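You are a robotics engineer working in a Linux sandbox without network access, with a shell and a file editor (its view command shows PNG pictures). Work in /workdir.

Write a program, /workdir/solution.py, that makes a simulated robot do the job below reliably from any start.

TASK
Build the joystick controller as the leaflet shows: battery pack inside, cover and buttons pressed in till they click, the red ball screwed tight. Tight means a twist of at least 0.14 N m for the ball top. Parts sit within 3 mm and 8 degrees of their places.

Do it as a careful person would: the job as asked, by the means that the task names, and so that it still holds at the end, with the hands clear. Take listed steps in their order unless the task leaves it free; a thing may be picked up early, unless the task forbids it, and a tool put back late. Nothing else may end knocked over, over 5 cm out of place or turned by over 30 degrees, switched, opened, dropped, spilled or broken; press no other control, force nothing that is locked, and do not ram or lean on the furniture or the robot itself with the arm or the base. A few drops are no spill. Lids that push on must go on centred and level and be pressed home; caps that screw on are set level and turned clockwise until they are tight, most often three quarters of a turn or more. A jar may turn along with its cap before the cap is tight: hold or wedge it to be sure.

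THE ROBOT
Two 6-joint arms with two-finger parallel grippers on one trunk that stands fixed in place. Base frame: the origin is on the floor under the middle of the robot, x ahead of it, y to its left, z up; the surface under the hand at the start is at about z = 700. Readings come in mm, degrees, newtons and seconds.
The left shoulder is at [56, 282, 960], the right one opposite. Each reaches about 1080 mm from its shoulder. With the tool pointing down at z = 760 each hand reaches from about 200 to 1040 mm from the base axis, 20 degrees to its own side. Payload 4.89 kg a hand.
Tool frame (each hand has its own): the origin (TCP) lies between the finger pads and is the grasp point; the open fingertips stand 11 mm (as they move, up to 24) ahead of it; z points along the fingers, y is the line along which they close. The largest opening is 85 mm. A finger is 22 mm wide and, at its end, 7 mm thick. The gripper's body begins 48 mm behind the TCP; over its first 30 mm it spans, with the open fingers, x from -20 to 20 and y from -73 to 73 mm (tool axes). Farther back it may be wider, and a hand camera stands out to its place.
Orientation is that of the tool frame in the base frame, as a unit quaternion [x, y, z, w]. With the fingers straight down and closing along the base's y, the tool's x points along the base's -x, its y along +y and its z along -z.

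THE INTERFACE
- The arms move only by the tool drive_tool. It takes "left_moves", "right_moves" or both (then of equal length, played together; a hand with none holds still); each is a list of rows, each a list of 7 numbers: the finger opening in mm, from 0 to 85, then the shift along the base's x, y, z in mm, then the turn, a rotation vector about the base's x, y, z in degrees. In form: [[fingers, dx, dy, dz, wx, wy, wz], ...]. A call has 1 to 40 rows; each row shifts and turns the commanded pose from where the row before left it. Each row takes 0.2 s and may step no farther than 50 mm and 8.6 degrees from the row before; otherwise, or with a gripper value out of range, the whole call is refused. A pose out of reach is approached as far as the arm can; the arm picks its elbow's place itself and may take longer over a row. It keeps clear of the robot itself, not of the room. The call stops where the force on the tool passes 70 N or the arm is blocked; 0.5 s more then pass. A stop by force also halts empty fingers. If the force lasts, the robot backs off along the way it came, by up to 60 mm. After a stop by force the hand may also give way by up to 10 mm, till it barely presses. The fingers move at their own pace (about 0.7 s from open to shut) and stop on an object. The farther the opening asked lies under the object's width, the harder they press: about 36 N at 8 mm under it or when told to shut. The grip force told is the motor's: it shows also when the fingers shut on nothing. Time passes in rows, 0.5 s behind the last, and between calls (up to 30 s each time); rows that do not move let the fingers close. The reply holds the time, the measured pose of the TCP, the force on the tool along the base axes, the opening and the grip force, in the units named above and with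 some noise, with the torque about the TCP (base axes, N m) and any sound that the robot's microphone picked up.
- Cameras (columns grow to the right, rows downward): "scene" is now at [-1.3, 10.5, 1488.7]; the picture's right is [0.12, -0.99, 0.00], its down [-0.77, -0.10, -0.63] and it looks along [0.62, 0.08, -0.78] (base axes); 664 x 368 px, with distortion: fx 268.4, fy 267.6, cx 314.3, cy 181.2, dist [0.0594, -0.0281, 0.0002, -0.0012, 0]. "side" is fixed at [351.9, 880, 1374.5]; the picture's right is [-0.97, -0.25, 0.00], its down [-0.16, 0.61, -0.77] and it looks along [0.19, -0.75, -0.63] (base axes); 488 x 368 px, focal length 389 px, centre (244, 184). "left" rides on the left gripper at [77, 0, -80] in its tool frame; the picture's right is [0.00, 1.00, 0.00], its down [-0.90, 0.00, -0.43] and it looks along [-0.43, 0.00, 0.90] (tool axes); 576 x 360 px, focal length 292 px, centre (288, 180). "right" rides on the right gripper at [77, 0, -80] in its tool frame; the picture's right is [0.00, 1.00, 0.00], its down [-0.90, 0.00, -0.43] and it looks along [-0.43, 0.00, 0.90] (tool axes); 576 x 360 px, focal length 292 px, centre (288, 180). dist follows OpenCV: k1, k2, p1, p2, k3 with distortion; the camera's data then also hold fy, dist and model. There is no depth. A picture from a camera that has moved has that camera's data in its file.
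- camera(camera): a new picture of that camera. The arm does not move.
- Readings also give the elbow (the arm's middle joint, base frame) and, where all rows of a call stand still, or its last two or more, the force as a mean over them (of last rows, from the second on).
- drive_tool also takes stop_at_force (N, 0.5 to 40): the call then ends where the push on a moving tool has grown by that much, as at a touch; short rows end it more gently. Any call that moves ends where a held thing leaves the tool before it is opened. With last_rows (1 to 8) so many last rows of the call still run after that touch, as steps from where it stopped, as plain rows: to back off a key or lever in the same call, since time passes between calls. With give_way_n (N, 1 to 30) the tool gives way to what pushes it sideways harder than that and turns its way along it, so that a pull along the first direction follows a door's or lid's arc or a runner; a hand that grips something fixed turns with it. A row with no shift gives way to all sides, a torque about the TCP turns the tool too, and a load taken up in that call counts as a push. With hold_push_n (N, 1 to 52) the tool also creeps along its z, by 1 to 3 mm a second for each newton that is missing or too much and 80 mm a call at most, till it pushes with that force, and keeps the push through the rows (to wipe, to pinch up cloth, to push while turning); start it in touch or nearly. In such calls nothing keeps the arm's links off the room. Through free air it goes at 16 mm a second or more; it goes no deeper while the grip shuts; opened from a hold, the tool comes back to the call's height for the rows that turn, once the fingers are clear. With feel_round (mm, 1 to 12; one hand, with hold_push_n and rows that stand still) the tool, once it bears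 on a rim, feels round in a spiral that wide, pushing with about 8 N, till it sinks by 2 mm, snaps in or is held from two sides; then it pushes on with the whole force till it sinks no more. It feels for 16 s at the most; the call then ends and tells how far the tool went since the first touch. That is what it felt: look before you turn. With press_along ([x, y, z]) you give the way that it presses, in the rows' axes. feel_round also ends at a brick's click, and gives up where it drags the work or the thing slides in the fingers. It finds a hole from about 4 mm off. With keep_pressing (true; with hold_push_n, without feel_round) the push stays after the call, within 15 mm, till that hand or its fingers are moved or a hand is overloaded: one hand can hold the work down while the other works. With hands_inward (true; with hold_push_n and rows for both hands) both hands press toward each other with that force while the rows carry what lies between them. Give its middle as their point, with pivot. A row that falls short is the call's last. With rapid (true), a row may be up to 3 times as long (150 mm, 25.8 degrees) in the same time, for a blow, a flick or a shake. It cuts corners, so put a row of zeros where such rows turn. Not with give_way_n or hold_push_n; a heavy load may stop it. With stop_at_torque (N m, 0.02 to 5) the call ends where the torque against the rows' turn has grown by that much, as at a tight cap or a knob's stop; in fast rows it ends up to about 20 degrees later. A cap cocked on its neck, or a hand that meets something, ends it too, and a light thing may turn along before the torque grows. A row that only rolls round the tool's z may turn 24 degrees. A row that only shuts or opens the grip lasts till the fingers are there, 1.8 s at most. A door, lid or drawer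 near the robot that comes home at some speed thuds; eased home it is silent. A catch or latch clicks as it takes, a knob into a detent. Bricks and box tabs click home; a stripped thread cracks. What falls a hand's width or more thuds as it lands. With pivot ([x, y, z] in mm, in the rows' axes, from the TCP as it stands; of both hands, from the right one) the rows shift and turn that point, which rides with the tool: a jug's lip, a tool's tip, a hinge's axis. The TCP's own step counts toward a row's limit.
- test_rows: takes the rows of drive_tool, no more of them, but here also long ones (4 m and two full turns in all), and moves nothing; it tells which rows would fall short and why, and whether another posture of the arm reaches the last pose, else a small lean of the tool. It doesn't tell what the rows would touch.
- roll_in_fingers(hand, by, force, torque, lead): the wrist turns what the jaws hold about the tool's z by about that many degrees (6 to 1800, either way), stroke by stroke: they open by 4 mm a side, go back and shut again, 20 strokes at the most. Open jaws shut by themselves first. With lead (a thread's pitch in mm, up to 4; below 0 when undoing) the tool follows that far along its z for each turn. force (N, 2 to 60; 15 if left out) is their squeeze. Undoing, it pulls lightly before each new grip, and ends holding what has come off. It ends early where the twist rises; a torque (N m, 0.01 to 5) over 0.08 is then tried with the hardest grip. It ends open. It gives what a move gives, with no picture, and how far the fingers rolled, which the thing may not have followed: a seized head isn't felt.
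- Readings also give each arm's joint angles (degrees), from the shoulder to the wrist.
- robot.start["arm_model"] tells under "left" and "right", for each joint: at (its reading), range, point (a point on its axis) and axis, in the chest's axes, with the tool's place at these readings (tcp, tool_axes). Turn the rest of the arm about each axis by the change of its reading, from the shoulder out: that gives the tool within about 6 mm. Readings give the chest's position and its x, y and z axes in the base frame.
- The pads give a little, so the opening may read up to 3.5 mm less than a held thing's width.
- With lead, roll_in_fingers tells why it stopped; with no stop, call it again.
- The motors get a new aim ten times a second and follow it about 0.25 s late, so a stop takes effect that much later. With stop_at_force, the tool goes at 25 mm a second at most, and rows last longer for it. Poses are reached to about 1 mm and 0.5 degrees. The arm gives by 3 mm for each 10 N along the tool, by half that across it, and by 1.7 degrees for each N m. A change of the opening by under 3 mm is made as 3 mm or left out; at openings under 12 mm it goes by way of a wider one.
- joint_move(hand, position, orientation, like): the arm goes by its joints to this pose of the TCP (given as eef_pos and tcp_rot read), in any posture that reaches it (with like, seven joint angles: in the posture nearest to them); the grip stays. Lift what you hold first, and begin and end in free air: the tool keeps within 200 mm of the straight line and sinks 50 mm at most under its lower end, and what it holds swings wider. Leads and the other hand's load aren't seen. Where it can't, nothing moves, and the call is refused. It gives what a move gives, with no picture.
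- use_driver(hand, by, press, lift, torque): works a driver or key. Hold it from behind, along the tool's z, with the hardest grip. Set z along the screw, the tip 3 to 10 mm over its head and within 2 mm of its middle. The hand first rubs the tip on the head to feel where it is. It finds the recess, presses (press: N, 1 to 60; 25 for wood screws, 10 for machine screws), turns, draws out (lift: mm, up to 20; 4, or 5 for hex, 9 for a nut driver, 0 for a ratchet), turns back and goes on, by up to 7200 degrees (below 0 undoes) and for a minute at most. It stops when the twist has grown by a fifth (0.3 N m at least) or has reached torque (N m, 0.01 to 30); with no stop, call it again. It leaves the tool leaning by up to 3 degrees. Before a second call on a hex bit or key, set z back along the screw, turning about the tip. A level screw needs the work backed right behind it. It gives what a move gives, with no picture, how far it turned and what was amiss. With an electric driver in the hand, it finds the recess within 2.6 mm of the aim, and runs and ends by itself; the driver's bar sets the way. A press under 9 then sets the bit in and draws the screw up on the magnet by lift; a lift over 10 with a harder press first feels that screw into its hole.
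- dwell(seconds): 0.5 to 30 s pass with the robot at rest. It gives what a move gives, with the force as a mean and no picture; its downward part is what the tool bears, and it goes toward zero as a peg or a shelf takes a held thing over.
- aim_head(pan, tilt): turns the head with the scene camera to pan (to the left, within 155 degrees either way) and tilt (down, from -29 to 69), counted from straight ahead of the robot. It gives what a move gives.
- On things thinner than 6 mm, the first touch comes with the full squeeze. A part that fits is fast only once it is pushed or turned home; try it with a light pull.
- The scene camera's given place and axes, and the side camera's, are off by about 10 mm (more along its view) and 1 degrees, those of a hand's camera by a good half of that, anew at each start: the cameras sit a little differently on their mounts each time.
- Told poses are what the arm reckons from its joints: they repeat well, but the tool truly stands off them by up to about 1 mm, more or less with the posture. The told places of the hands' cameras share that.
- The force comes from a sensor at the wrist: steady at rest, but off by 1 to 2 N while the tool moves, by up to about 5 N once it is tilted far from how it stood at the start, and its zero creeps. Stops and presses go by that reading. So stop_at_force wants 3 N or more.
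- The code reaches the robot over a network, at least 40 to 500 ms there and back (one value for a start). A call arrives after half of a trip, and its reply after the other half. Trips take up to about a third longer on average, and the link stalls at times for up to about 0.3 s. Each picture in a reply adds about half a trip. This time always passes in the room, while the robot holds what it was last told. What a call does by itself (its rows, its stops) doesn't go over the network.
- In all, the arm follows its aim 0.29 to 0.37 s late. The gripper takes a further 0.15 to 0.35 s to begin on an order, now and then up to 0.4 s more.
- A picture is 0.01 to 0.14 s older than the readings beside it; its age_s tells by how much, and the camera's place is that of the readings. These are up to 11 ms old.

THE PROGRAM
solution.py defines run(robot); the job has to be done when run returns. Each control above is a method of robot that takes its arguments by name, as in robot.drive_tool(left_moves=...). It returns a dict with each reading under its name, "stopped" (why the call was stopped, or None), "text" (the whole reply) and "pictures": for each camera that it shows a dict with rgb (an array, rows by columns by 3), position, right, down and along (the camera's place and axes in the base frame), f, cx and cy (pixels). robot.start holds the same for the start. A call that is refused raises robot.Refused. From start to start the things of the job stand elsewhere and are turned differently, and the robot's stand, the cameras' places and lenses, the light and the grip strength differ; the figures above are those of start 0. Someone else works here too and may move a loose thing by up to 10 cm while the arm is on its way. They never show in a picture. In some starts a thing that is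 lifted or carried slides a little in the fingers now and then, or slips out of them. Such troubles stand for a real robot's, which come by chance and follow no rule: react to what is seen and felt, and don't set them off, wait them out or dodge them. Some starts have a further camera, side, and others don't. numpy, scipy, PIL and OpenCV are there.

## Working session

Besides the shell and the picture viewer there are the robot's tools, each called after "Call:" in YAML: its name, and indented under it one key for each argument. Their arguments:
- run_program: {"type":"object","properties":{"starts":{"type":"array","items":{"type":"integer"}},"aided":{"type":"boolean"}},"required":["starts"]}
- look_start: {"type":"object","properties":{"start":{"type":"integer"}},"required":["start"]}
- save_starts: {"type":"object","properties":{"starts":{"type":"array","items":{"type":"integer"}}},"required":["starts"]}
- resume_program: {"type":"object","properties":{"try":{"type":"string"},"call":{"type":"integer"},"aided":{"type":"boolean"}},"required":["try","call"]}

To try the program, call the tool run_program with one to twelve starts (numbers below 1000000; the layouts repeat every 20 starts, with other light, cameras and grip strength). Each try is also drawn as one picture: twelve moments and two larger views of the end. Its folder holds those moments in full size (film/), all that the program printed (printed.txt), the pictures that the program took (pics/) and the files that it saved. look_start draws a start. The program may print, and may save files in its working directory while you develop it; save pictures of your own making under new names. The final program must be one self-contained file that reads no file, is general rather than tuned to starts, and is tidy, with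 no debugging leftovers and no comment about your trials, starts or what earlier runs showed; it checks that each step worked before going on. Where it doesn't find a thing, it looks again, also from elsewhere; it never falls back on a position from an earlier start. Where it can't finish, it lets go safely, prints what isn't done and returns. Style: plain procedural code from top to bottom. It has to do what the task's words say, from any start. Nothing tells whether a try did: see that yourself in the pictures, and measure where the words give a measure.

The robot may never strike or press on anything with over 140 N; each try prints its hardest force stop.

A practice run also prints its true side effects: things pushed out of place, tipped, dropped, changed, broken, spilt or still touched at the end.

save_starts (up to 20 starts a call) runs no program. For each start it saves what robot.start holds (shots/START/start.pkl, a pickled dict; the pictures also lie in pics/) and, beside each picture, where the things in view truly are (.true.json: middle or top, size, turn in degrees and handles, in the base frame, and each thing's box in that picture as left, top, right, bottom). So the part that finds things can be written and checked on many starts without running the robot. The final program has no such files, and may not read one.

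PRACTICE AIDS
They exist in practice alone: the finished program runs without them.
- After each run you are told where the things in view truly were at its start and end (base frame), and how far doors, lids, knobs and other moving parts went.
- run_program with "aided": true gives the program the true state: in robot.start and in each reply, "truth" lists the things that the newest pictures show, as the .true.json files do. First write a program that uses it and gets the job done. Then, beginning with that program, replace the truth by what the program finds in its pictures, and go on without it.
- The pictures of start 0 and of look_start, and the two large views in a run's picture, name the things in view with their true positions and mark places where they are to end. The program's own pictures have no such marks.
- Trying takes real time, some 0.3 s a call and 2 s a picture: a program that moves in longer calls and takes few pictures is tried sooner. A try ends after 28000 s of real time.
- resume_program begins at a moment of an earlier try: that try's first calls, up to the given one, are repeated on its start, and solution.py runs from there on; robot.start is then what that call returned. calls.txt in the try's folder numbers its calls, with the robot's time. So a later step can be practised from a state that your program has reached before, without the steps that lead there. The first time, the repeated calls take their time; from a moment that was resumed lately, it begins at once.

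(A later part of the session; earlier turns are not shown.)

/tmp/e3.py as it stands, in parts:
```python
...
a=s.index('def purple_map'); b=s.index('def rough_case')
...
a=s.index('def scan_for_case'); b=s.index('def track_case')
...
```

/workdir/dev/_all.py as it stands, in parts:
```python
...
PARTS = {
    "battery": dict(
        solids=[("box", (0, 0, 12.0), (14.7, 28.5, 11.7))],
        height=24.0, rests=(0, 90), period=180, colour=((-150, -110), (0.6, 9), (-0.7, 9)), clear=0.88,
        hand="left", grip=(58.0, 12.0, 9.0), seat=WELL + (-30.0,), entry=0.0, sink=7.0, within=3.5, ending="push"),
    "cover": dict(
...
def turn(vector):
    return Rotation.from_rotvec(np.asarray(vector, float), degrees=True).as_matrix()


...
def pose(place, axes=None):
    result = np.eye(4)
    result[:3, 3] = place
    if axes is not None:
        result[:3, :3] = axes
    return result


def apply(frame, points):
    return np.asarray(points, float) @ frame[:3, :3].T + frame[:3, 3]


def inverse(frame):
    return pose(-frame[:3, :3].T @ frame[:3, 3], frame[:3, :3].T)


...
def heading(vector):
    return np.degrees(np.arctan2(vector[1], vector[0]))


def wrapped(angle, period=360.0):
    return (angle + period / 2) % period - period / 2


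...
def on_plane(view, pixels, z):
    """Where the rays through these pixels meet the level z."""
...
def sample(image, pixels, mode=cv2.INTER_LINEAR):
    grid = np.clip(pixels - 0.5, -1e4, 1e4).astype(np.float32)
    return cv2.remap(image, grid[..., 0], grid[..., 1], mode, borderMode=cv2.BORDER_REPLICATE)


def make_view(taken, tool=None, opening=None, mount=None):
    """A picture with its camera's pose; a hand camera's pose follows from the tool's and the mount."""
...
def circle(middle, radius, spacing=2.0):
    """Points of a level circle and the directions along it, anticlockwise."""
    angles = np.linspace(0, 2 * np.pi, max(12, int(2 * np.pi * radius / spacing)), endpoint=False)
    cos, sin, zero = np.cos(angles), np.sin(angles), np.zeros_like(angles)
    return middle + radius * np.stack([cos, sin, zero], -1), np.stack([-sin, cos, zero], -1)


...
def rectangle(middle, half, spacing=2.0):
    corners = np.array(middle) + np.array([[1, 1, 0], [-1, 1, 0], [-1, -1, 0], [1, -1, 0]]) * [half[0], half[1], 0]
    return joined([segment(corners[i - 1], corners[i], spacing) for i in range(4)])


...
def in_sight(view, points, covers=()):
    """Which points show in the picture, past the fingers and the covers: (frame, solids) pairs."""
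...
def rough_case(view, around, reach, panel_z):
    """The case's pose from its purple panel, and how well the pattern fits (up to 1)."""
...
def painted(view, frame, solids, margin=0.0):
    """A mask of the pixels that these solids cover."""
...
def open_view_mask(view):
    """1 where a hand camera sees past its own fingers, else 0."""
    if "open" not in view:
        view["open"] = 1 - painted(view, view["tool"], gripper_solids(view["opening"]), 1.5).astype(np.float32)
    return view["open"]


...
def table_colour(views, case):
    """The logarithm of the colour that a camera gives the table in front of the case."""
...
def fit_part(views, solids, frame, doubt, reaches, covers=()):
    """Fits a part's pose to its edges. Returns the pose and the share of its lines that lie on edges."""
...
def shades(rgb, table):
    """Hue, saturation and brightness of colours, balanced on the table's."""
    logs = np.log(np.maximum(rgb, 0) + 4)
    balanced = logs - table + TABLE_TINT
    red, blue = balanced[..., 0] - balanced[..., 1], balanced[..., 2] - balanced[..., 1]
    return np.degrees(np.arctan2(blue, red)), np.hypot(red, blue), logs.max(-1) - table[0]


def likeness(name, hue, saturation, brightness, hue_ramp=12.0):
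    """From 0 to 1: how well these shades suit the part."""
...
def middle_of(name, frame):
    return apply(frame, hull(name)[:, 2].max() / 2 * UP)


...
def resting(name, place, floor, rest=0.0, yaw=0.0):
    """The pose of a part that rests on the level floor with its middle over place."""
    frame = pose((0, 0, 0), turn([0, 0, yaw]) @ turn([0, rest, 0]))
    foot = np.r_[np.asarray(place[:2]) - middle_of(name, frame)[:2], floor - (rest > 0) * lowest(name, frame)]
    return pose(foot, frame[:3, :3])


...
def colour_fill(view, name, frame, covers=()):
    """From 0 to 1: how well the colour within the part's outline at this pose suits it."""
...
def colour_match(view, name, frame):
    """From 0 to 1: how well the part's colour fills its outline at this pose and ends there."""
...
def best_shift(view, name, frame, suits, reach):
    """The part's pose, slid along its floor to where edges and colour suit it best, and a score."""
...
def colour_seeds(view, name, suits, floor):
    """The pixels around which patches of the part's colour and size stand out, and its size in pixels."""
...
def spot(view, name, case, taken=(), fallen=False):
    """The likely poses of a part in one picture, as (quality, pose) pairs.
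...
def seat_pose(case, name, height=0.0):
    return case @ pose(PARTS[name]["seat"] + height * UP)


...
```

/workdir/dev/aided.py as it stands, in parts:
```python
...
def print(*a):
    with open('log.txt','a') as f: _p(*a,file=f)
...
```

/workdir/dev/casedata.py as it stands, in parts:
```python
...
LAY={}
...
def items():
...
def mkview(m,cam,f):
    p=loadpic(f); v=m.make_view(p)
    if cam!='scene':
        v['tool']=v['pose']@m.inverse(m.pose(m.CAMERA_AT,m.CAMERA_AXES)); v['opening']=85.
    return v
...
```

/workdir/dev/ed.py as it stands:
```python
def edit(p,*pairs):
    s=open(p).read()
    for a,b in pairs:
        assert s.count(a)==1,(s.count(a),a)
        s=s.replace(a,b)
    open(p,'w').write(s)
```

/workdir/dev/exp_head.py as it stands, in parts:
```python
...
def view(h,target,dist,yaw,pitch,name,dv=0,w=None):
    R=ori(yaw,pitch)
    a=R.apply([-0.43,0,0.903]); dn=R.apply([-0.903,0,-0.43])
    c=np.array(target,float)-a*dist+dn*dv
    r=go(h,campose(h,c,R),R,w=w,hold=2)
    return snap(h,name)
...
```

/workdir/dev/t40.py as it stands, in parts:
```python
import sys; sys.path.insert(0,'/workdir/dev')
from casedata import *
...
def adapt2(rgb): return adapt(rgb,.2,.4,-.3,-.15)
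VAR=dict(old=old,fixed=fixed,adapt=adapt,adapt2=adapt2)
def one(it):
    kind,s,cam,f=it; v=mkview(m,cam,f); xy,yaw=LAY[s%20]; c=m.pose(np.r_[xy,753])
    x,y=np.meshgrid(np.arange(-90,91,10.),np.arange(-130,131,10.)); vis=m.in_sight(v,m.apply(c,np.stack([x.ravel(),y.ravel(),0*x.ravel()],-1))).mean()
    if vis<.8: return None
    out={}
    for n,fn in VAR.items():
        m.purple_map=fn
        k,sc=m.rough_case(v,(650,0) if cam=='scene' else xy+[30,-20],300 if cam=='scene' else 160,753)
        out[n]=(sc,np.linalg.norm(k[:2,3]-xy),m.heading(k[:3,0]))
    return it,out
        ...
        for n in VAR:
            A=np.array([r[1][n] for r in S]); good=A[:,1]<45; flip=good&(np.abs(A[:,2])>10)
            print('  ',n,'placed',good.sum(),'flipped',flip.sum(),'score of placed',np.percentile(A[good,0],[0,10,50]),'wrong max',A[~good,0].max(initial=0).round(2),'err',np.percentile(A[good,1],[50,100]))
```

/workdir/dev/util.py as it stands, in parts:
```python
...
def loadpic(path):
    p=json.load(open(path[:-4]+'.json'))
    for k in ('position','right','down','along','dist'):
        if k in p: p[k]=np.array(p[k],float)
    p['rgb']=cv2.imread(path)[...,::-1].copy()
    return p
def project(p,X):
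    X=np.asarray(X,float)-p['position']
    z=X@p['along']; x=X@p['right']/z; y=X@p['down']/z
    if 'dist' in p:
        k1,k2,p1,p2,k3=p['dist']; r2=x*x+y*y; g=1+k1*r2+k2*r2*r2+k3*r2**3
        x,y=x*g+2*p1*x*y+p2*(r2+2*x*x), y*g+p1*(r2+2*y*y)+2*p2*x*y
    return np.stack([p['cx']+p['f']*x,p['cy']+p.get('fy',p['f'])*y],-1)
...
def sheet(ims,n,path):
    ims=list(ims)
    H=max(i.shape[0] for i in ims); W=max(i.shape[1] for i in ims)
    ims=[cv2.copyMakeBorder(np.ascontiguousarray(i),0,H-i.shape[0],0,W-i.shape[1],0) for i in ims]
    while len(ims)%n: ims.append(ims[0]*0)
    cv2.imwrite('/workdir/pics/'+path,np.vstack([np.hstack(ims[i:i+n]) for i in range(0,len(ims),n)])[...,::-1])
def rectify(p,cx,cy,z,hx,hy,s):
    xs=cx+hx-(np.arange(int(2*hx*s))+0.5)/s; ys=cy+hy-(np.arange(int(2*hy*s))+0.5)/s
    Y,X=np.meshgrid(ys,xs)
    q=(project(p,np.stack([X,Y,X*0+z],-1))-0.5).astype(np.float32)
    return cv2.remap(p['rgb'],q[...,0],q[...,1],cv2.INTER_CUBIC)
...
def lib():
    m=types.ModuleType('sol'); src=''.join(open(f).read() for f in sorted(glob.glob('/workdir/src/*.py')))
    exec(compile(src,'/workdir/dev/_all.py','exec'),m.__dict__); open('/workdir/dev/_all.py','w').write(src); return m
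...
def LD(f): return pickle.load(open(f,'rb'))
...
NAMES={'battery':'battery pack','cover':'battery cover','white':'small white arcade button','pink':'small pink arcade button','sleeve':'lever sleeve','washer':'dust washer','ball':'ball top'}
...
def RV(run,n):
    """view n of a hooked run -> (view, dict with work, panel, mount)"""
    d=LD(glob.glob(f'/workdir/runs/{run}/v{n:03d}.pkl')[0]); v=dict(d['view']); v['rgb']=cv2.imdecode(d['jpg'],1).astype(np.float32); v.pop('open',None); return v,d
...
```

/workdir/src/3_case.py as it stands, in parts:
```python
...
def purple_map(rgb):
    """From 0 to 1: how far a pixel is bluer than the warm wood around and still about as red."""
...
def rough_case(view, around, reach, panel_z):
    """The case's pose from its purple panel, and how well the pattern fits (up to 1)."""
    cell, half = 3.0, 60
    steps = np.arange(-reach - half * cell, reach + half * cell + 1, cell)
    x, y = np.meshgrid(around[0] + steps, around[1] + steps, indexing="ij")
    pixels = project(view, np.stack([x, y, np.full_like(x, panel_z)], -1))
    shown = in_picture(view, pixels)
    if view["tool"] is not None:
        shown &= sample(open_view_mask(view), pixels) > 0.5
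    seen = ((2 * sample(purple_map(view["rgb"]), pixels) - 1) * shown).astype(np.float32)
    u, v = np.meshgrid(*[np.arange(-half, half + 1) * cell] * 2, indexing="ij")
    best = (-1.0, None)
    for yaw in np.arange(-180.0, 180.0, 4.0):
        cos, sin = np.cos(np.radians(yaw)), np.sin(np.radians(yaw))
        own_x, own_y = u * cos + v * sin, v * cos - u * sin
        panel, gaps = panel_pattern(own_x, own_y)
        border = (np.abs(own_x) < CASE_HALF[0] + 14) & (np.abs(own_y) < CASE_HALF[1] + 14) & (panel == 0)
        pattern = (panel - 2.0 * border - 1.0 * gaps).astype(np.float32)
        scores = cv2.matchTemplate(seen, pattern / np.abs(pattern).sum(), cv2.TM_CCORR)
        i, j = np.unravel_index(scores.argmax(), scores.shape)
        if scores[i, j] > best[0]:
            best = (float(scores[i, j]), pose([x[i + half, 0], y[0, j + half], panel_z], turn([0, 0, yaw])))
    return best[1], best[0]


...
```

View /workdir/pics/c.png

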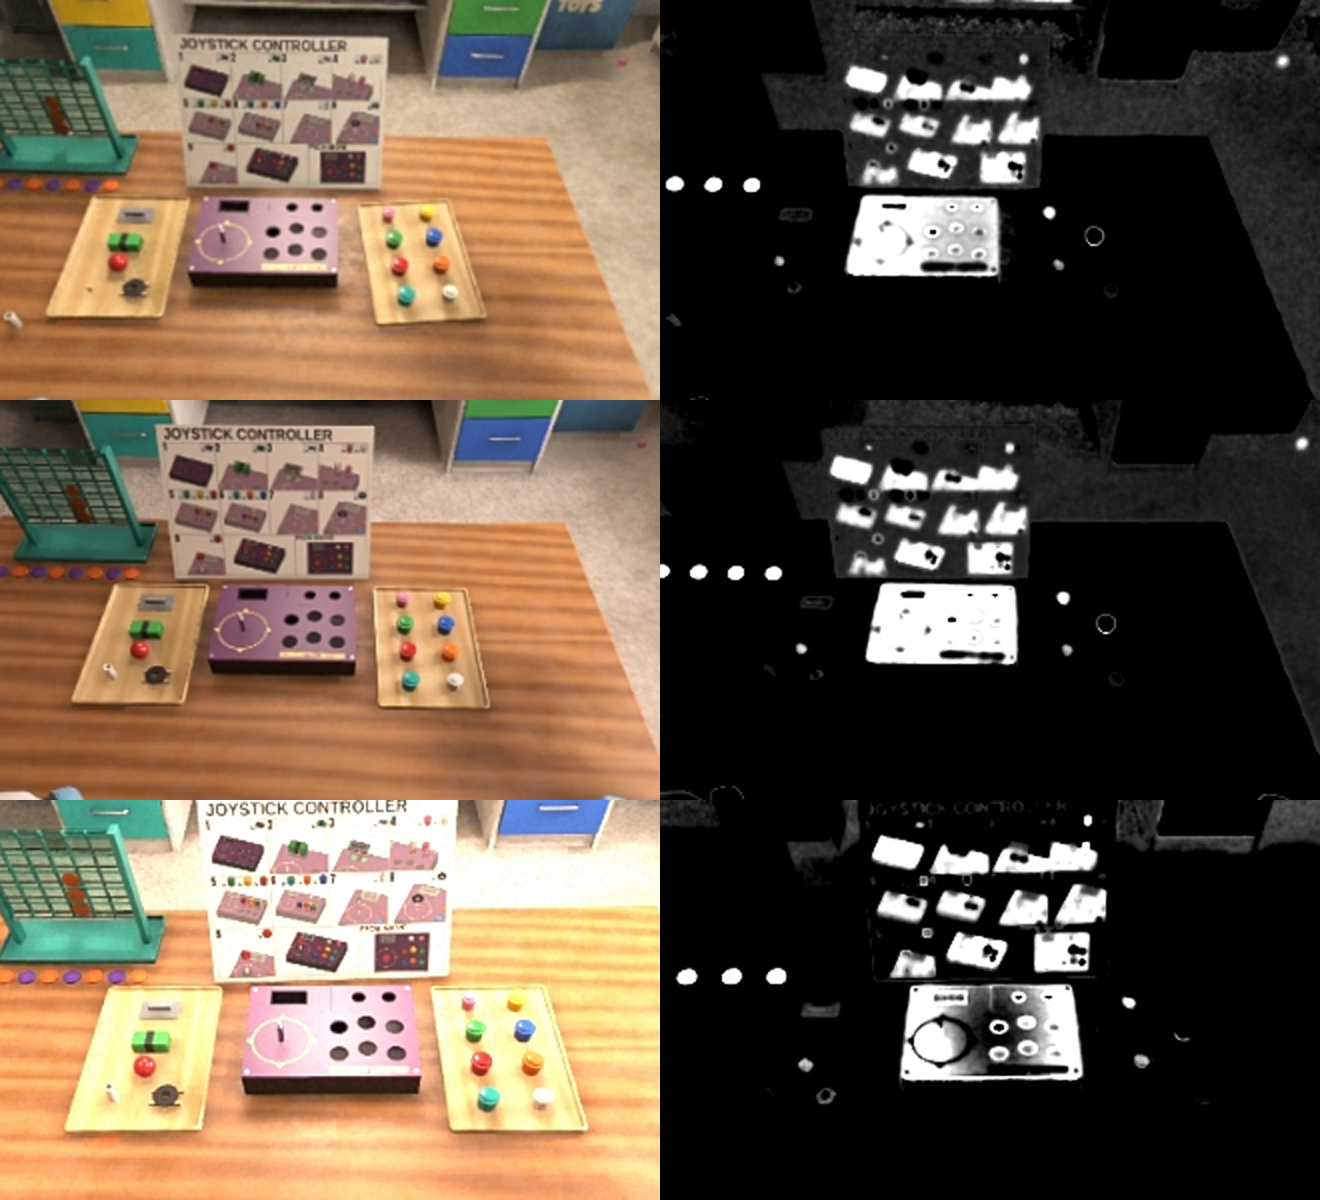

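```bash
cd /workdir && python3 - <<'EOF'
import sys; sys.path.insert(0,'dev')
from util import *
m=lib(); ims=[]
for f,xy in (('runs/026_start40/pics/005_scene.png',(640,100)),('runs/026_start47/pics/005_scene.png',(640,100)),('runs/026_start49/pics/005_scene.png',(640,0))):
    p=loadpic(f); v=m.make_view(p); print({k:p[k] for k in p if k!='rgb'})
    im=rectify(p,xy[0],xy[1],753,220,220,1); cv2.rectangle(im,(220-135,220-95),(220+135,220+95),(0,255,255),1); ims.append(im)
    k,s=m.rough_case(v,m.SHARED_MIDDLE,m.SHARED_HALF,753); print(k[:2,3],m.heading(k[:3,0]),s)
sheet(ims,3,'c.png')
EOF
```

```text
{'position': array([  -1.5,   -0.1, 1487.6]), 'right': array([-0., -1.,  0.]), 'down': array([-0.79,  0.  , -0.62]), 'along': array([ 0.62, -0.  , -0.79]), 'f': 257.3, 'cx': 314.3, 'cy': 181.2, 'fy': 256.5, 'dist': array([ 0.06, -0.03,  0.  , -0.  ,  0.  ]), 'model': 'radial', 'age_s': 0.109}
[640. 119.] -4.0 0.3669930696487427
{'position': array([  -1.7,    0.1, 1487.5]), 'right': array([ 0., -1.,  0.]), 'down': array([-0.79, -0.  , -0.61]), 'along': array([ 0.61,  0.  , -0.79]), 'f': 251.6, 'cx': 314.3, 'cy': 181.2, 'fy': 250.9, 'dist': array([ 0.06, -0.03,  0.  , -0.  ,  0.  ]), 'model': 'radial', 'age_s': 0.107}
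[643.   5.] -96.00000000000001 0.3580157160758972
{'position': array([  -1.6,    0.1, 1487.5]), 'right': array([ 0., -1.,  0.]), 'down': array([-0.79, -0.  , -0.62]), 'along': array([ 0.62,  0.  , -0.79]), 'f': 307.8, 'cx': 314.3, 'cy': 181.2, 'fy': 306.9, 'dist': array([ 0.06, -0.03,  0.  , -0.  ,  0.  ]), 'model': 'radial', 'age_s': 0.045}
[616. -85.] -96.00000000000001 0.3017696142196655
```

View /workdir/pics/c.png

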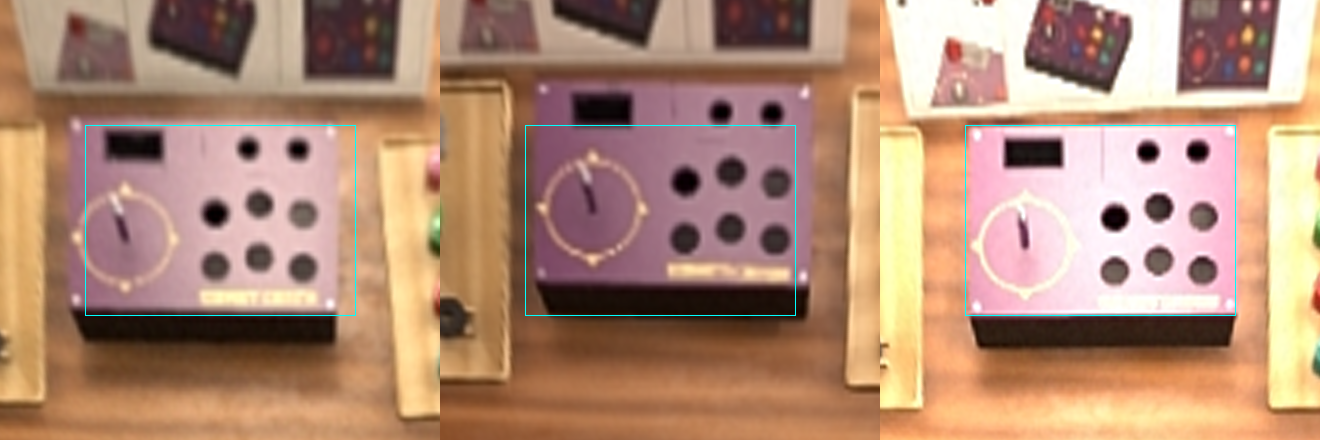

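```bash
cd /workdir && cat > /tmp/e4.py <<'EOF'
import sys,re; sys.path.insert(0,'/workdir/dev')
from ed import edit
edit('src/3_case.py',('''    seen = ((2 * sample(purple_map(view["rgb"]), pixels) - 1) * shown).astype(np.float32)
''','''    bright = sample(view["rgb"].max(-1), pixels).astype(np.uint8)
    no_hole = np.clip((bright / (cv2.medianBlur(bright, 21) + 1.0) - 0.6) / 0.2, 0, 1)
    seen = ((2 * sample(purple_map(view["rgb"]), pixels) * no_hole - 1) * shown).astype(np.float32)
'''))
s=open('dev/t40.py').read()
s=s.replace("VAR=dict(old=old,fixed=fixed,adapt=adapt,adapt2=adapt2)","VAR=dict(new=old)").replace("(650,0) if cam","(620,0) if cam").replace("300 if cam","280 if cam").replace("A[:,1]<45","A[:,1]<60")
open('dev/t40.py','w').write(s)
EOF
python3 /tmp/e4.py; python3 dev/t40.py
```

```text
run scene 40
   new placed 40 flipped 0 score of placed [0.44 0.65 0.74] wrong max 0.0 err [17.4  44.27]
run hand 78
   new placed 78 flipped 0 score of placed [0.54 0.68 0.8 ] wrong max 0.0 err [ 5.   13.89]
shot scene 80
   new placed 80 flipped 0 score of placed [0.52 0.59 0.74] wrong max 0.0 err [15.18 51.48]
shot hand 82
   new placed 82 flipped 0 score of placed [0.41 0.55 0.71] wrong max 0.0 err [ 7.21 18.6 ]
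```

```bash
cd /workdir; cat > dev/t41.py <<'EOF'
import sys; sys.path.insert(0,'/workdir/dev')
from casedata import *
from multiprocessing import Pool
cv2.setNumThreads(1)
m=lib()
def prep(s,cam):
    f=f'/workdir/shots/{s}/pics/000_{cam}.png'; v=mkview(m,cam,f); c=m.pose(np.r_[LAY[s%20][0],753])
    T={t['name']:t for t in json.load(open(f[:-4]+'.true.json'))['things']}
    x,y=np.meshgrid(np.arange(-160,-110,4.),np.arange(-130,130,4.)); P=m.apply(c,np.stack([x.ravel(),y.ravel(),0*x.ravel()-53],-1))
    if m.in_sight(v,P).mean()<.15: return None
    v['table']=m.table_colour([v],c); return v,c,T
def one(a):
    s,cam=a; r=prep(s,cam); out=[]
    if not r: return out
    v,c,T=r
    for n,p in m.PARTS.items():
        t=T.get(NAMES[n])
        if p['hand']!=cam or not t: continue
        P=np.array(t['centre'])+np.array([[i,j,0] for i in(-35,0,35) for j in(-35,0,35)])
        if not m.in_sight(v,P).all(): continue
        F=[(q,np.linalg.norm(m.middle_of(n,fr)[:2]-t['centre'][:2])) for q,fr in m.spot(v,n,c) if m.apply(m.inverse(c),fr[:3,3])[0]<150]
        out.append((s,n,max([q for q,d in F if d<25],default=0),max([q for q,d in F if d>=25],default=0)))
    return out
if __name__=='__main__':
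    S=sorted(int(d.split('/')[-1]) for d in glob.glob('/workdir/shots/*'))
    R=sum(Pool(2).map(one,[(s,c) for s in S for c in('left','right')]),[])
    for n in m.PARTS:
        A=np.array([r[2:] for r in R if r[1]==n]).reshape(-1,2)
        if len(A): print(n,len(A),'true q',np.percentile(A[:,0],[0,5,50]),'false max',A[:,1].max().round(2),[(r[0],round(r[2],2),round(r[3],2)) for r in R if r[1]==n and (r[2]<.6 or r[3]>r[2]-.1)])
EOF
time python3 dev/t41.py 2>&1 | sed 's/np.float[0-9]*(\([0-9.]*\))/\1/g'
```

```text
battery 55 true q [0.   1.01 1.09] false max 0.0 [(1050, 0, 0)]
cover 51 true q [0.   0.   1.08] false max 0.86 [(6, 0, 0.35), (15, 0, 0.41), (1013, 0, 0.47), (1021, 0, 0.36), (1024, 0, 0.45), (1028, 0, 0), (1029, 0, 0), (1035, 0, 0), (1050, 0, 0), (1053, 0, 0.6)]
white 54 true q [0.   0.59 1.13] false max 0.47 [(1010, 0, 0), (1033, 0, 0.46), (1057, 0, 0)]
pink 55 true q [0.   0.   1.01] false max 0.52 [(3, 0, 0), (4, 0, 0), (8, 0, 0), (15, 0, 0), (1003, 0, 0), (1004, 0, 0), (1011, 0, 0.37), (1015, 0, 0), (1024, 0, 0), (1027, 0, 0.3), (1029, 0, 0), (1030, 0, 0), (1032, 0, 0), (1033, 0, 0), (1037, 0, 0.39), (1046, 0, 0), (1050, 0, 0.37), (1057, 0, 0.33), (1059, 0, 0)]
red 60 true q [0.91 0.99 1.1 ] false max 0.82 []
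yellow 58 true q [0.   0.   1.09] false max 0.0 [(4, 0, 0), (8, 0, 0), (15, 0, 0), (1015, 0, 0), (1024, 0, 0), (1030, 0, 0), (1037, 0, 0), (1046, 0, 0), (1050, 0, 0)]
green 60 true q [0.   0.9  1.04] false max 1.33 [(3, 0.96, 1.3), (6, 1.18, 1.1), (14, 1.04, 1.28), (15, 0, 0), (1003, 1.0, 1.16), (1004, 1.02, 1.33), (1024, 0.93, 1.02), (1033, 1.04, 1.16), (1042, 1.13, 1.18)]
blue 60 true q [0.   0.96 1.07] false max 0.0 [(15, 0, 0)]
orange 60 true q [0.   0.99 1.11] false max 1.11 [(6, 1.04, 1.1), (1003, 1.09, 1.07), (1016, 1.16, 1.09), (1027, 1.15, 1.11), (1055, 1.02, 0.99), (1057, 0, 0)]
teal 53 true q [1.   1.01 1.17] false max 0.0 []
sleeve 45 true q [0.   0.63 0.83] false max 0.77 [(2, 0.72, 0.65), (11, 0, 0.49), (1022, 0.65, 0.61), (1030, 0.85, 0.77), (1050, 0, 0.56)]
washer 51 true q [0.72 0.89 1.01] false max 0.61 []
ball 57 true q [0.51 0.96 1.05] false max 0.31 [(1015, 0.51, 0)]
real	0m46.800s
user	1m22.934s
sys	0m2.900s
```

```bash
cd /workdir && cat > dev/t42.py <<'EOF'
import sys; sys.path.insert(0,'/workdir/dev')
from t41 import *
F=dict(cover=[6,15,1013,1021,1024,1028,1029,1035,1050,1053],white=[1010,1033,1057],pink=[3,4,8,15,1003,1004,1011,1015,1024,1027,1029,1030,1032,1033,1037,1046,1050,1057,1059],yellow=[4,8,15,1015,1024,1030,1037,1046,1050],orange=[1057],sleeve=[11,1050],green=[15],battery=[1050])
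ims=[]
for n,ss in F.items():
    for s in ss:
        v,c,T=prep(s,m.PARTS[n]['hand']); t=T[NAMES[n]]; d=np.linalg.norm(np.array(t['centre'])-v['pose'][:3,3])
        if d>495: continue
        b=t['box']; cx,cy=int((b[0]+b[2])/2),int((b[1]+b[3])/2)
        col=np.median(v['rgb'][cy-2:cy+3,cx-2:cx+3].reshape(-1,3),0)
        print(n,s,int(d),col.round(),np.exp(v['table']).round(),np.round(m.shades(col,v['table']),2))
        im=up(cv2.copyMakeBorder(v['rgb'].astype(np.uint8),30,30,30,30,0)[cy:cy+60,cx:cx+60],4); cv2.putText(im,f'{n}{s}',(3,16),0,.6,(0,0,0),2); ims.append(im)
sheet(ims,6,'c.png')
EOF
python3 dev/t42.py
```

```text
white 1010 336 [239. 230. 211.] [85. 52. 30.] [136.19   0.07   1.05]
white 1033 421 [227. 208. 178.] [118.  85.  63.] [-60.58   0.31   0.67]
white 1057 377 [224. 201. 176.] [116.  83.  63.] [-59.24   0.31   0.67]
pink 3 470 [238. 151. 172.] [220. 171. 130.] [-2.18  0.58  0.1 ]
pink 1003 491 [189. 107. 123.] [113.  83.  62.] [0.17 0.63 0.54]
pink 1004 440 [251. 149. 175.] [149. 115.  88.] [-0.23  0.63  0.53]
pink 1011 429 [239. 158. 177.] [118.  85.  62.] [1.02 0.47 0.72]
pink 1027 417 [225. 132. 155.] [140. 104.  78.] [2.33 0.61 0.49]
pink 1029 444 [233. 134. 153.] [139.  98.  73.] [0.61 0.58 0.53]
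pink 1057 458 [222. 115. 132.] [116.  83.  63.] [-0.41  0.7   0.67]
pink 1059 474 [248. 128. 150.] [112.  82.  60.] [3.12 0.73 0.82]
orange 1057 388 [243. 108.  25.] [116.  83.  63.] [-60.42   1.71   0.75]
sleeve 11 373 [53. 38. 28.] [133.  97.  73.] [-49.2    0.55  -0.86]
```

View /workdir/pics/c.png

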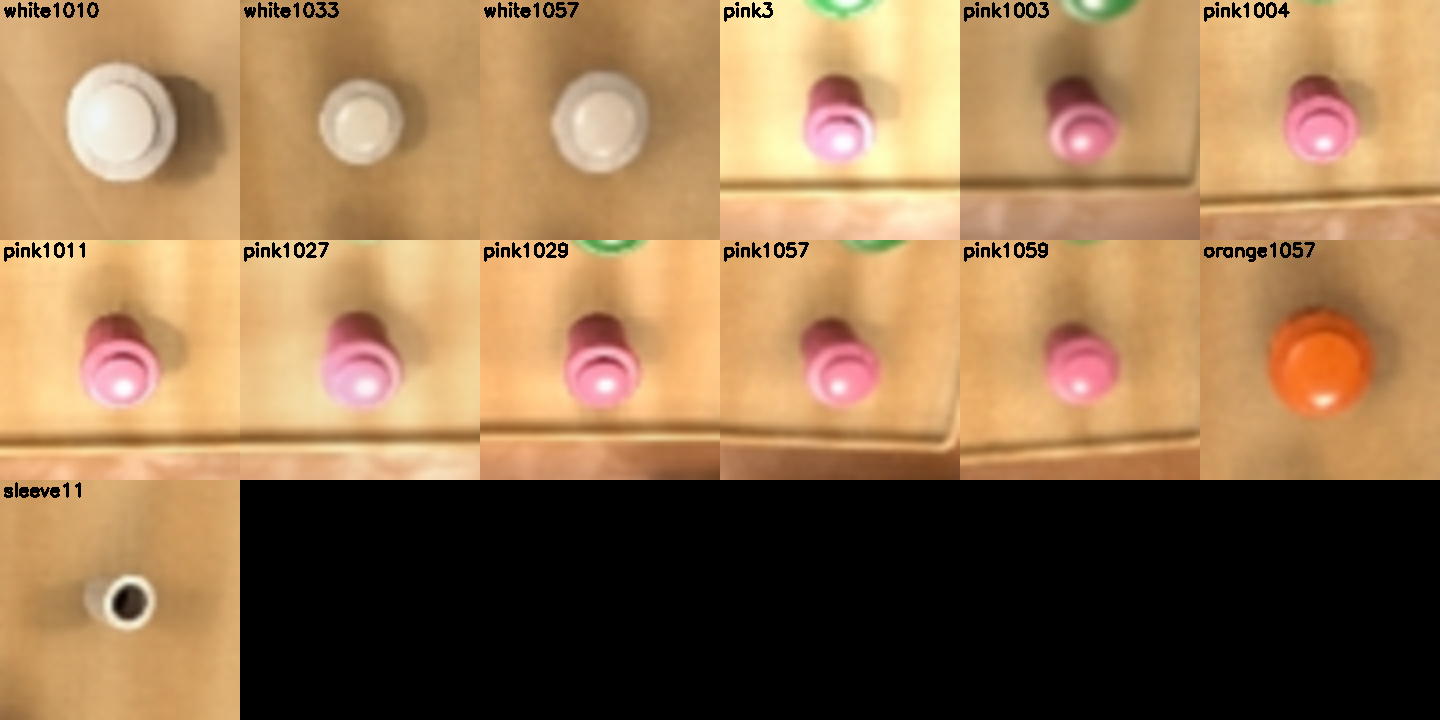

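```bash
cd /workdir && cat > dev/t43.py <<'EOF'
import sys; sys.path.insert(0,'/workdir/dev')
from t41 import *
def table_px(views,case):
    x, y = np.meshgrid(np.arange(-160.0, -110.0, 4.0), np.arange(-130.0, 130.0, 4.0))
    P = m.apply(case, np.stack([x.ravel(), y.ravel(), np.full(x.size, -53.)], -1))
    return np.vstack([m.sample(v["rgb"], m.project(v,P)[None])[0][m.in_sight(v,P)] for v in views])
def partcol(v,n,fr):
    inner=m.painted(v,fr,m.PARTS[n]['solids'],-2 if n not in('sleeve','washer') else -.5)&(m.open_view_mask(v)>0); c=v['rgb'][inner]
    suits=m.likeness(n,*m.shades(c,v['table'])); return np.median(c[suits>=np.percentile(suits,85 if n=='sleeve' else 55)],axis=0)
D=[];seen=set()
for d in sorted(glob.glob('/workdir/runs/01[2789]_*')+glob.glob('/workdir/runs/02[034]_*')+glob.glob('/workdir/runs/030*')):
    s=int(d.split('start')[1])
    if s in seen or not os.path.exists(d+'/v012.pkl'): continue
    seen.add(s); run=d.split('/')[-1]; L=open(d+'/log.txt').read()
    cal={'right':[RV(run,i)[0] for i in range(1,6)],'left':[RV(run,i)[0] for i in range(6,11)]}; case=RV(run,12)[1]['work']['case']
    px={h:table_px(cal[h],case) for h in cal}; done=set()
    for n,P,vn in re.findall(r'> take\s+(\w+) P\[([^\]]*)\].*? view(\d+)',L):
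        if n in done: continue
        done.add(n); v,dd=RV(run,int(vn)); fr=m.pose(np.array(P.split(),float),m.turn([0,0,90*(n in('battery','cover'))*0]))
        try: D.append(('run',s,n,partcol(v,n,fr),px[m.PARTS[n]['hand']]))
        except Exception as e: pass
for d in glob.glob('/workdir/shots/*'):
    s=int(d.split('/')[-1])
    for cam in ('left','right'):
        r=prep(s,cam)
        if not r: continue
        v,c,T=r
        for n,p in m.PARTS.items():
            t=T.get(NAMES[n])
            if p['hand']!=cam or not t or np.linalg.norm(np.array(t['centre'])-v['pose'][:3,3])>500: continue
            if not m.in_sight(v,np.array(t['centre'])+np.array([[i,j,0] for i in(-35,0,35) for j in(-35,0,35)])).all(): continue
            b=t['box']; q=m.on_plane(v,[(b[0]+b[2])/2,(b[1]+b[3])/2],t['centre'][2])
            D.append(('shot',s,n,partcol(v,n,m.resting(n,q,t['centre'][2]-p['height']/2)),table_px([v],c)))
pickle.dump(D,open('/workdir/dev/colours.pkl','wb'))
EOF
python3 dev/t43.py 2>&1 | tail -3; cat > dev/t44.py <<'EOF'
import sys; sys.path.insert(0,'/workdir/dev')
from util import *
m=lib(); D=LD('/workdir/dev/colours.pkl')
def med(px): return np.log(np.median(px,0)+4)
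def low(px,q=30):
    k=(px[:,2]+4)/(px[:,0]+4); r=np.log(np.median(px[k<np.percentile(k,q)],0)+4); return r+med(px)[0]-r[0]
for nm,f in (('median',med),('least glare',low)):
  print(nm)
  for n in m.PARTS:
    s=''
    for kind in ('run','shot'):
        A=np.array([m.shades(d[3],f(d[4])) for d in D if d[0]==kind and d[2]==n]); c=np.mean(m.PARTS[n]['colour'][0]); A[:,0]=m.wrapped(A[:,0]-c)+c
        s+=' | %d h %4.0f %4.0f s %.2f %.2f b %.2f %.2f'%(len(A),A[:,0].min(),A[:,0].max(),A[:,1].min(),A[:,1].max(),A[:,2].min(),A[:,2].max())
    print('%-8s'%n,s,m.PARTS[n]['colour'] if nm=='median' else '')
EOF
python3 dev/t44.py
```

```text
median
battery   | 29 h -134 -127 s 0.94 1.09 b 0.02 0.34 | 52 h -136 -119 s 0.79 1.15 b 0.05 0.69 ((-150, -110), (0.6, 9), (-0.7, 9))
cover     | 29 h  -63  -35 s 0.06 0.19 b -0.19 0.14 | 38 h  -63   -4 s 0.05 0.32 b -0.14 0.45 ((-180, 180), (0, 0.2), (-0.45, 0.2))
white     | 27 h -121  175 s 0.01 0.37 b 0.16 0.73 | 54 h -123  133 s 0.01 0.33 b 0.16 1.21 ((-180, 180), (0, 0.16), (0.3, 9))
pink      | 27 h   11   28 s 0.43 0.65 b 0.16 0.86 | 43 h   -1   29 s 0.44 0.72 b 0.14 1.08 ((2, 32), (0.4, 0.8), (0.35, 9))
red       | 27 h   -4    2 s 1.25 1.48 b 0.15 0.66 | 60 h   -9    4 s 1.15 1.58 b 0.14 0.95 ((-22, 10), (0.95, 9), (-0.6, 9))
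yellow    | 27 h  -87  -81 s 0.97 2.10 b 0.16 0.85 | 46 h  -85  -76 s 0.92 1.99 b 0.16 1.16 ((-98, -75), (0.8, 9), (0.1, 9))
green     | 27 h -143 -134 s 1.02 1.17 b -0.03 0.34 | 56 h -145 -126 s 0.84 1.20 b -0.13 0.71 ((-155, -115), (0.6, 9), (-0.7, 9))
blue      | 27 h  129  143 s 0.64 0.98 b 0.04 0.60 | 55 h  124  141 s 0.53 0.92 b -0.02 0.88 ((105, 155), (0.45, 9), (-0.5, 9))
orange    | 27 h  -62  -50 s 0.88 1.64 b 0.16 0.76 | 60 h  -60  -47 s 0.84 1.56 b 0.16 1.19 ((-75, -40), (1.0, 9), (0.3, 9))
teal      | 27 h  181  189 s 1.05 1.24 b -0.07 0.34 | 53 h  179  196 s 0.97 1.32 b -0.17 0.69 ((170, 205), (0.6, 9), (-0.7, 9))
sleeve    | 29 h  -80  -36 s 0.02 0.26 b 0.23 0.62 | 40 h  -81  -38 s 0.12 0.27 b 0.35 1.03 ((-180, 180), (0, 0.25), (0.1, 9))
washer    | 28 h  -59  -27 s 0.11 0.21 b -1.07 -0.54 | 51 h  -59  -13 s 0.08 0.30 b -1.11 -0.20 ((-180, 180), (0, 0.24), (-1.15, -0.45))
ball      | 28 h  -10   -4 s 1.40 1.53 b 0.07 0.47 | 57 h  -12   -2 s 1.34 1.62 b 0.20 0.84 ((-22, 10), (1.1, 9), (-0.7, 9))
least glare
battery   | 29 h -138 -132 s 0.91 1.05 b 0.02 0.34 | 52 h -138 -123 s 0.71 1.11 b 0.05 0.69 
cover     | 29 h  -51   99 s 0.02 0.10 b -0.19 0.14 | 38 h  -62   73 s 0.02 0.25 b -0.14 0.45 
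white     | 27 h -155  167 s 0.01 0.28 b 0.16 0.73 | 54 h -168  168 s 0.02 0.18 b 0.16 1.21 
pink      | 27 h   21   35 s 0.42 0.67 b 0.16 0.86 | 43 h    8   34 s 0.40 0.68 b 0.14 1.08 
red       | 27 h   -0    4 s 1.21 1.46 b 0.15 0.66 | 60 h   -6    6 s 1.11 1.48 b 0.14 0.95 
yellow    | 27 h  -88  -82 s 0.89 1.98 b 0.16 0.85 | 46 h  -87  -79 s 0.69 1.86 b 0.16 1.16 
green     | 27 h -146 -139 s 1.00 1.13 b -0.03 0.34 | 56 h -148 -133 s 0.81 1.15 b -0.13 0.71 
blue      | 27 h  127  136 s 0.73 1.02 b 0.04 0.60 | 55 h  125  139 s 0.70 0.99 b -0.02 0.88 
orange    | 27 h  -61  -49 s 0.79 1.52 b 0.16 0.76 | 60 h  -61  -45 s 0.71 1.45 b 0.16 1.19 
teal      | 27 h  179  184 s 1.08 1.26 b -0.07 0.34 | 53 h  177  190 s 0.99 1.33 b -0.17 0.69 
sleeve    | 29 h -179  111 s 0.01 0.16 b 0.23 0.62 | 40 h -125   66 s 0.03 0.19 b 0.35 1.03 
washer    | 28 h  -49   19 s 0.04 0.13 b -1.07 -0.54 | 51 h  -56   32 s 0.05 0.21 b -1.11 -0.20 
ball      | 28 h   -7   -1 s 1.35 1.48 b 0.07 0.47 | 57 h  -10    1 s 1.31 1.58 b 0.20 0.84 
```

```bash
cd /workdir && cat > dev/t45.py <<'EOF'
import sys; sys.path.insert(0,'/workdir/dev')
import t41
from t41 import *
def table_px(views,case):
    x, y = np.meshgrid(np.arange(-160.0, -110.0, 4.0), np.arange(-130.0, 130.0, 4.0))
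    P = m.apply(case, np.stack([x.ravel(), y.ravel(), np.full(x.size, -53.)], -1))
    return np.vstack([m.sample(v["rgb"], m.project(v,P)[None])[0][m.in_sight(v,P)] for v in views])
def est(px,q):
    md=np.log(np.median(px,0)+4)
    if q==100: return md
    k=(px[:,2]+4)/(px[:,0]+4); r=np.log(np.median(px[k<np.percentile(k,q)],0)+4); return r+md[0]-r[0]
def setv(q):
    m.PARTS['pink']['colour']=((2,32),(.4,.8),(.35,9)) if q==100 else ((0,42),(.38,.8),(.3,9))
    m.table_colour=lambda views,case: est(table_px(views,case),q)
def onerun(a):
    d,q=a; setv(q); s=int(d.split('start')[1]); run=d.split('/')[-1]; L=open(d+'/log.txt').read(); case=RV(run,12)[1]['work']['case']
    tb={'right':m.table_colour([RV(run,i)[0] for i in range(1,6)],case),'left':m.table_colour([RV(run,i)[0] for i in range(6,11)],case)}
    done=set(); out=[]
    for n,P,vn in re.findall(r'> take\s+(\w+) P\[([^\]]*)\].*? view(\d+)',L):
        if n in done: continue
        done.add(n); v,dd=RV(run,int(vn)); v['table']=tb[m.PARTS[n]['hand']]; P=np.array(P.split(),float)
        seats=[m.seat_pose(case,k)[:3,3] for k in dd['work']['done']]
        F=[(qq,np.linalg.norm(fr[:2,3]-P[:2])) for qq,fr in m.spot(v,n,case,seats) if m.apply(m.inverse(case),fr[:3,3])[0]<150]
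        out.append((s,n,max([x for x,e in F if e<15],default=0),max([x for x,e in F if e>=15],default=0)))
    return out
def oneshot(a):
    setv(a[2]); s,cam=a[:2]; r=one((s,cam))
    if not r: return r
    v,c,T=prep(s,cam); return [x for x in r if np.linalg.norm(np.array(T[NAMES[x[1]]]['centre'])-v['pose'][:3,3])<495]
if __name__=='__main__':
    seen={}
    for d in sorted(glob.glob('/workdir/runs/01[2789]_*')+glob.glob('/workdir/runs/02[034]_*')+glob.glob('/workdir/runs/030*')):
        if os.path.exists(d+'/v012.pkl'): seen.setdefault(int(d.split('start')[1]),d)
    S=sorted(int(d.split('/')[-1]) for d in glob.glob('/workdir/shots/*'))
    for q in map(int,sys.argv[1:]):
      for kind,R in (('run',sum(Pool(2).map(onerun,[(d,q) for d in seen.values()]),[])),('shot',sum(Pool(2).map(oneshot,[(s,c,q) for s in S for c in('left','right')]),[]))):
        print(q,kind,' '.join('%s %.2f/%.2f'%(n[:4],min(r[2] for r in R if r[1]==n),max(r[3] for r in R if r[1]==n)) for n in m.PARTS))
        print('     low:',[(r[0],r[1],round(float(r[2]),2),round(float(r[3]),2)) for r in R if r[2]<(.8 if kind=='run' else .55)])
EOF
time python3 dev/t45.py 100 50 30
```

```text
100 run batt 0.89/0.00 cove 0.86/0.00 whit 0.00/1.06 pink 1.08/0.00 red 1.10/0.00 yell 1.18/0.00 gree 1.13/0.00 blue 1.11/0.00 oran 0.73/0.41 teal 1.12/0.00 slee 0.00/0.50 wash 0.95/0.34 ball 0.89/0.00
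     low: [(1, 'sleeve', 0.0, 0.5), (12, 'white', 0.0, 0.0), (8, 'orange', 0.73, 0.0)]
100 shot batt 0.98/0.00 cove 0.91/0.86 whit 0.00/0.47 pink 0.00/0.52 red 0.91/0.82 yell 0.85/0.00 gree 0.71/1.33 blue 0.76/0.00 oran 0.00/1.11 teal 1.00/0.00 slee 0.00/0.77 wash 0.72/0.61 ball 0.51/0.31
     low: [(3, 'pink', 0.0, 0.0), (11, 'sleeve', 0.0, 0.49), (1003, 'pink', 0.0, 0.0), (1004, 'pink', 0.0, 0.0), (1010, 'white', 0.0, 0.0), (1011, 'pink', 0.0, 0.37), (1015, 'ball', 0.51, 0.0), (1027, 'pink', 0.0, 0.3), (1029, 'pink', 0.0, 0.0), (1033, 'white', 0.0, 0.46), (1057, 'white', 0.0, 0.0), (1057, 'pink', 0.0, 0.33), (1057, 'orange', 0.0, 0.0), (1059, 'pink', 0.0, 0.0)]
50 run batt 0.89/0.00 cove 0.85/0.00 whit 0.00/0.53 pink 1.08/0.00 red 1.10/0.00 yell 1.18/0.00 gree 1.13/0.00 blue 1.11/0.00 oran 1.03/0.41 teal 1.12/0.56 slee 0.00/0.50 wash 0.95/0.27 ball 0.89/0.00
     low: [(1, 'sleeve', 0.0, 0.5), (12, 'white', 0.0, 0.37)]
50 shot batt 0.98/0.00 cove 0.89/0.68 whit 0.00/0.45 pink 0.89/0.46 red 0.70/0.82 yell 0.85/0.00 gree 0.71/0.00 blue 0.77/0.00 oran 0.66/1.06 teal 1.00/0.00 slee 0.00/0.64 wash 0.73/0.60 ball 0.51/0.32
     low: [(1, 'sleeve', 0.0, 0.51), (1010, 'white', 0.0, 0.0), (1012, 'white', 0.0, 0.41), (1015, 'sleeve', 0.0, 0.39), (1015, 'ball', 0.51, 0.0), (1024, 'sleeve', 0.0, 0.49), (1041, 'sleeve', 0.0, 0.42)]
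30 run batt 0.89/0.00 cove 0.85/0.00 whit 0.00/0.51 pink 1.08/0.00 red 1.10/0.00 yell 1.18/0.00 gree 1.13/0.00 blue 1.11/0.00 oran 1.03/0.35 teal 1.12/0.71 slee 0.00/0.50 wash 0.95/0.32 ball 0.89/0.00
     low: [(1, 'sleeve', 0.0, 0.5), (12, 'white', 0.0, 0.37), (3, 'white', 0.0, 0.0), (8, 'sleeve', 0.0, 0.29), (24, 'sleeve', 0.0, 0.34), (5, 'sleeve', 0.0, 0.43)]
30 shot batt 0.98/0.00 cove 0.88/0.73 whit 0.00/0.58 pink 0.89/0.46 red 0.70/0.76 yell 0.85/0.00 gree 0.71/0.00 blue 0.77/0.00 oran 0.66/0.85 teal 1.00/0.00 slee 0.00/0.64 wash 0.73/0.60 ball 0.51/0.32
     low: [(1, 'sleeve', 0.0, 0.38), (4, 'white', 0.0, 0.0), (1004, 'sleeve', 0.0, 0.48), (1010, 'white', 0.0, 0.0), (1011, 'white', 0.0, 0.0), (1012, 'sleeve', 0.0, 0.4), (1012, 'white', 0.0, 0.4), (1013, 'white', 0.0, 0.37), (1015, 'sleeve', 0.0, 0.53), (1015, 'ball', 0.51, 0.0), (1024, 'sleeve', 0.0, 0.45), (1029, 'sleeve', 0.0, 0.56), (1032, 'sleeve', 0.0, 0.48), (1041, 'sleeve', 0.0, 0.41)]
real	3m41.461s
user	6m39.269s
sys	0m10.999s
```

```bash
cd /workdir && cat > dev/t46.py <<'EOF'
import sys; sys.path.insert(0,'/workdir/dev')
from t41 import *
ims=[]
def dbg(v,c,n,xy):
    suits=m.likeness(n,*m.shades(v['rgb'],v['table']))*m.open_view_mask(v); seeds,size=m.colour_seeds(v,n,suits,720)
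    im=np.dstack([(suits*255).astype(np.uint8)]*3).copy()
    for i,sd in enumerate(seeds): cv2.circle(im,(int(sd[0]),int(sd[1])),14,(255,0,0),1); cv2.putText(im,str(i),(int(sd[0])+14,int(sd[1])),0,.5,(255,255,0),1)
    ims.extend([v['rgb'].astype(np.uint8),im]); print(n,[(round(float(q),2),f[:3,3].round()) for q,f in m.spot(v,n,c)],xy)
    fr=m.resting(n,xy,705); fr=m.best_shift(v,n,fr,suits,15)[0]; fr,sh=m.fit_part([v],m.PARTS[n]['solids'],fr,(5,5,2.5,.01,.01,.01),(5,4,3,2)); print('  direct',sh,m.colour_fill(v,n,fr),m.colour_match(v,n,fr))
for s,n in ((1010,'white'),(11,'sleeve')):
    v,c,T=prep(s,m.PARTS[n]['hand']); dbg(v,c,n,T[NAMES[n]]['centre'][:2])
for pat,n in (('01[2789]_start12','white'),('01[2789]_start1','sleeve')):
    d=[d for d in sorted(glob.glob('/workdir/runs/'+pat)) if os.path.exists(d+'/v012.pkl')][0]; L=open(d+'/log.txt').read()
    _,P,vn=[x for x in re.findall(r'> take\s+(\w+) P\[([^\]]*)\].*? view(\d+)',L) if x[0]==n][0]; print(d,vn)
    v,dd=RV(d.split('/')[-1],int(vn)); dbg(v,dd['work']['case'],n,np.array(P.split(),float)[:2])
sheet(ims,2,'c.png')
EOF
python3 dev/t46.py
```

```text
white [(0.35, array([ 913., -112.,  704.]))] [623.0, -265.0]
  direct 0.9596370441446408 1.0 0.86040425
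sleeve [(0.49, array([714., 300., 706.])), (0.39, array([715., 353., 705.])), (0.49, array([714., 300., 706.])), (0.39, array([714., 353., 705.]))] [535.0, 365.0]
  direct 0.6474763916625408 0.8728671669960022 1.0
/workdir/runs/018_start12 23
white [(0.39, array([945., -80., 705.]))] [ 737.7 -351.4]
  direct 0.19073517642211107 0.5562792420387268 0.89359665
/workdir/runs/012_start1 64
sleeve [(0.26, array([858., 166., 705.]))] [ 856.4 -215.7]
  direct 0.3145957140760646 1.0 0.84215105
```

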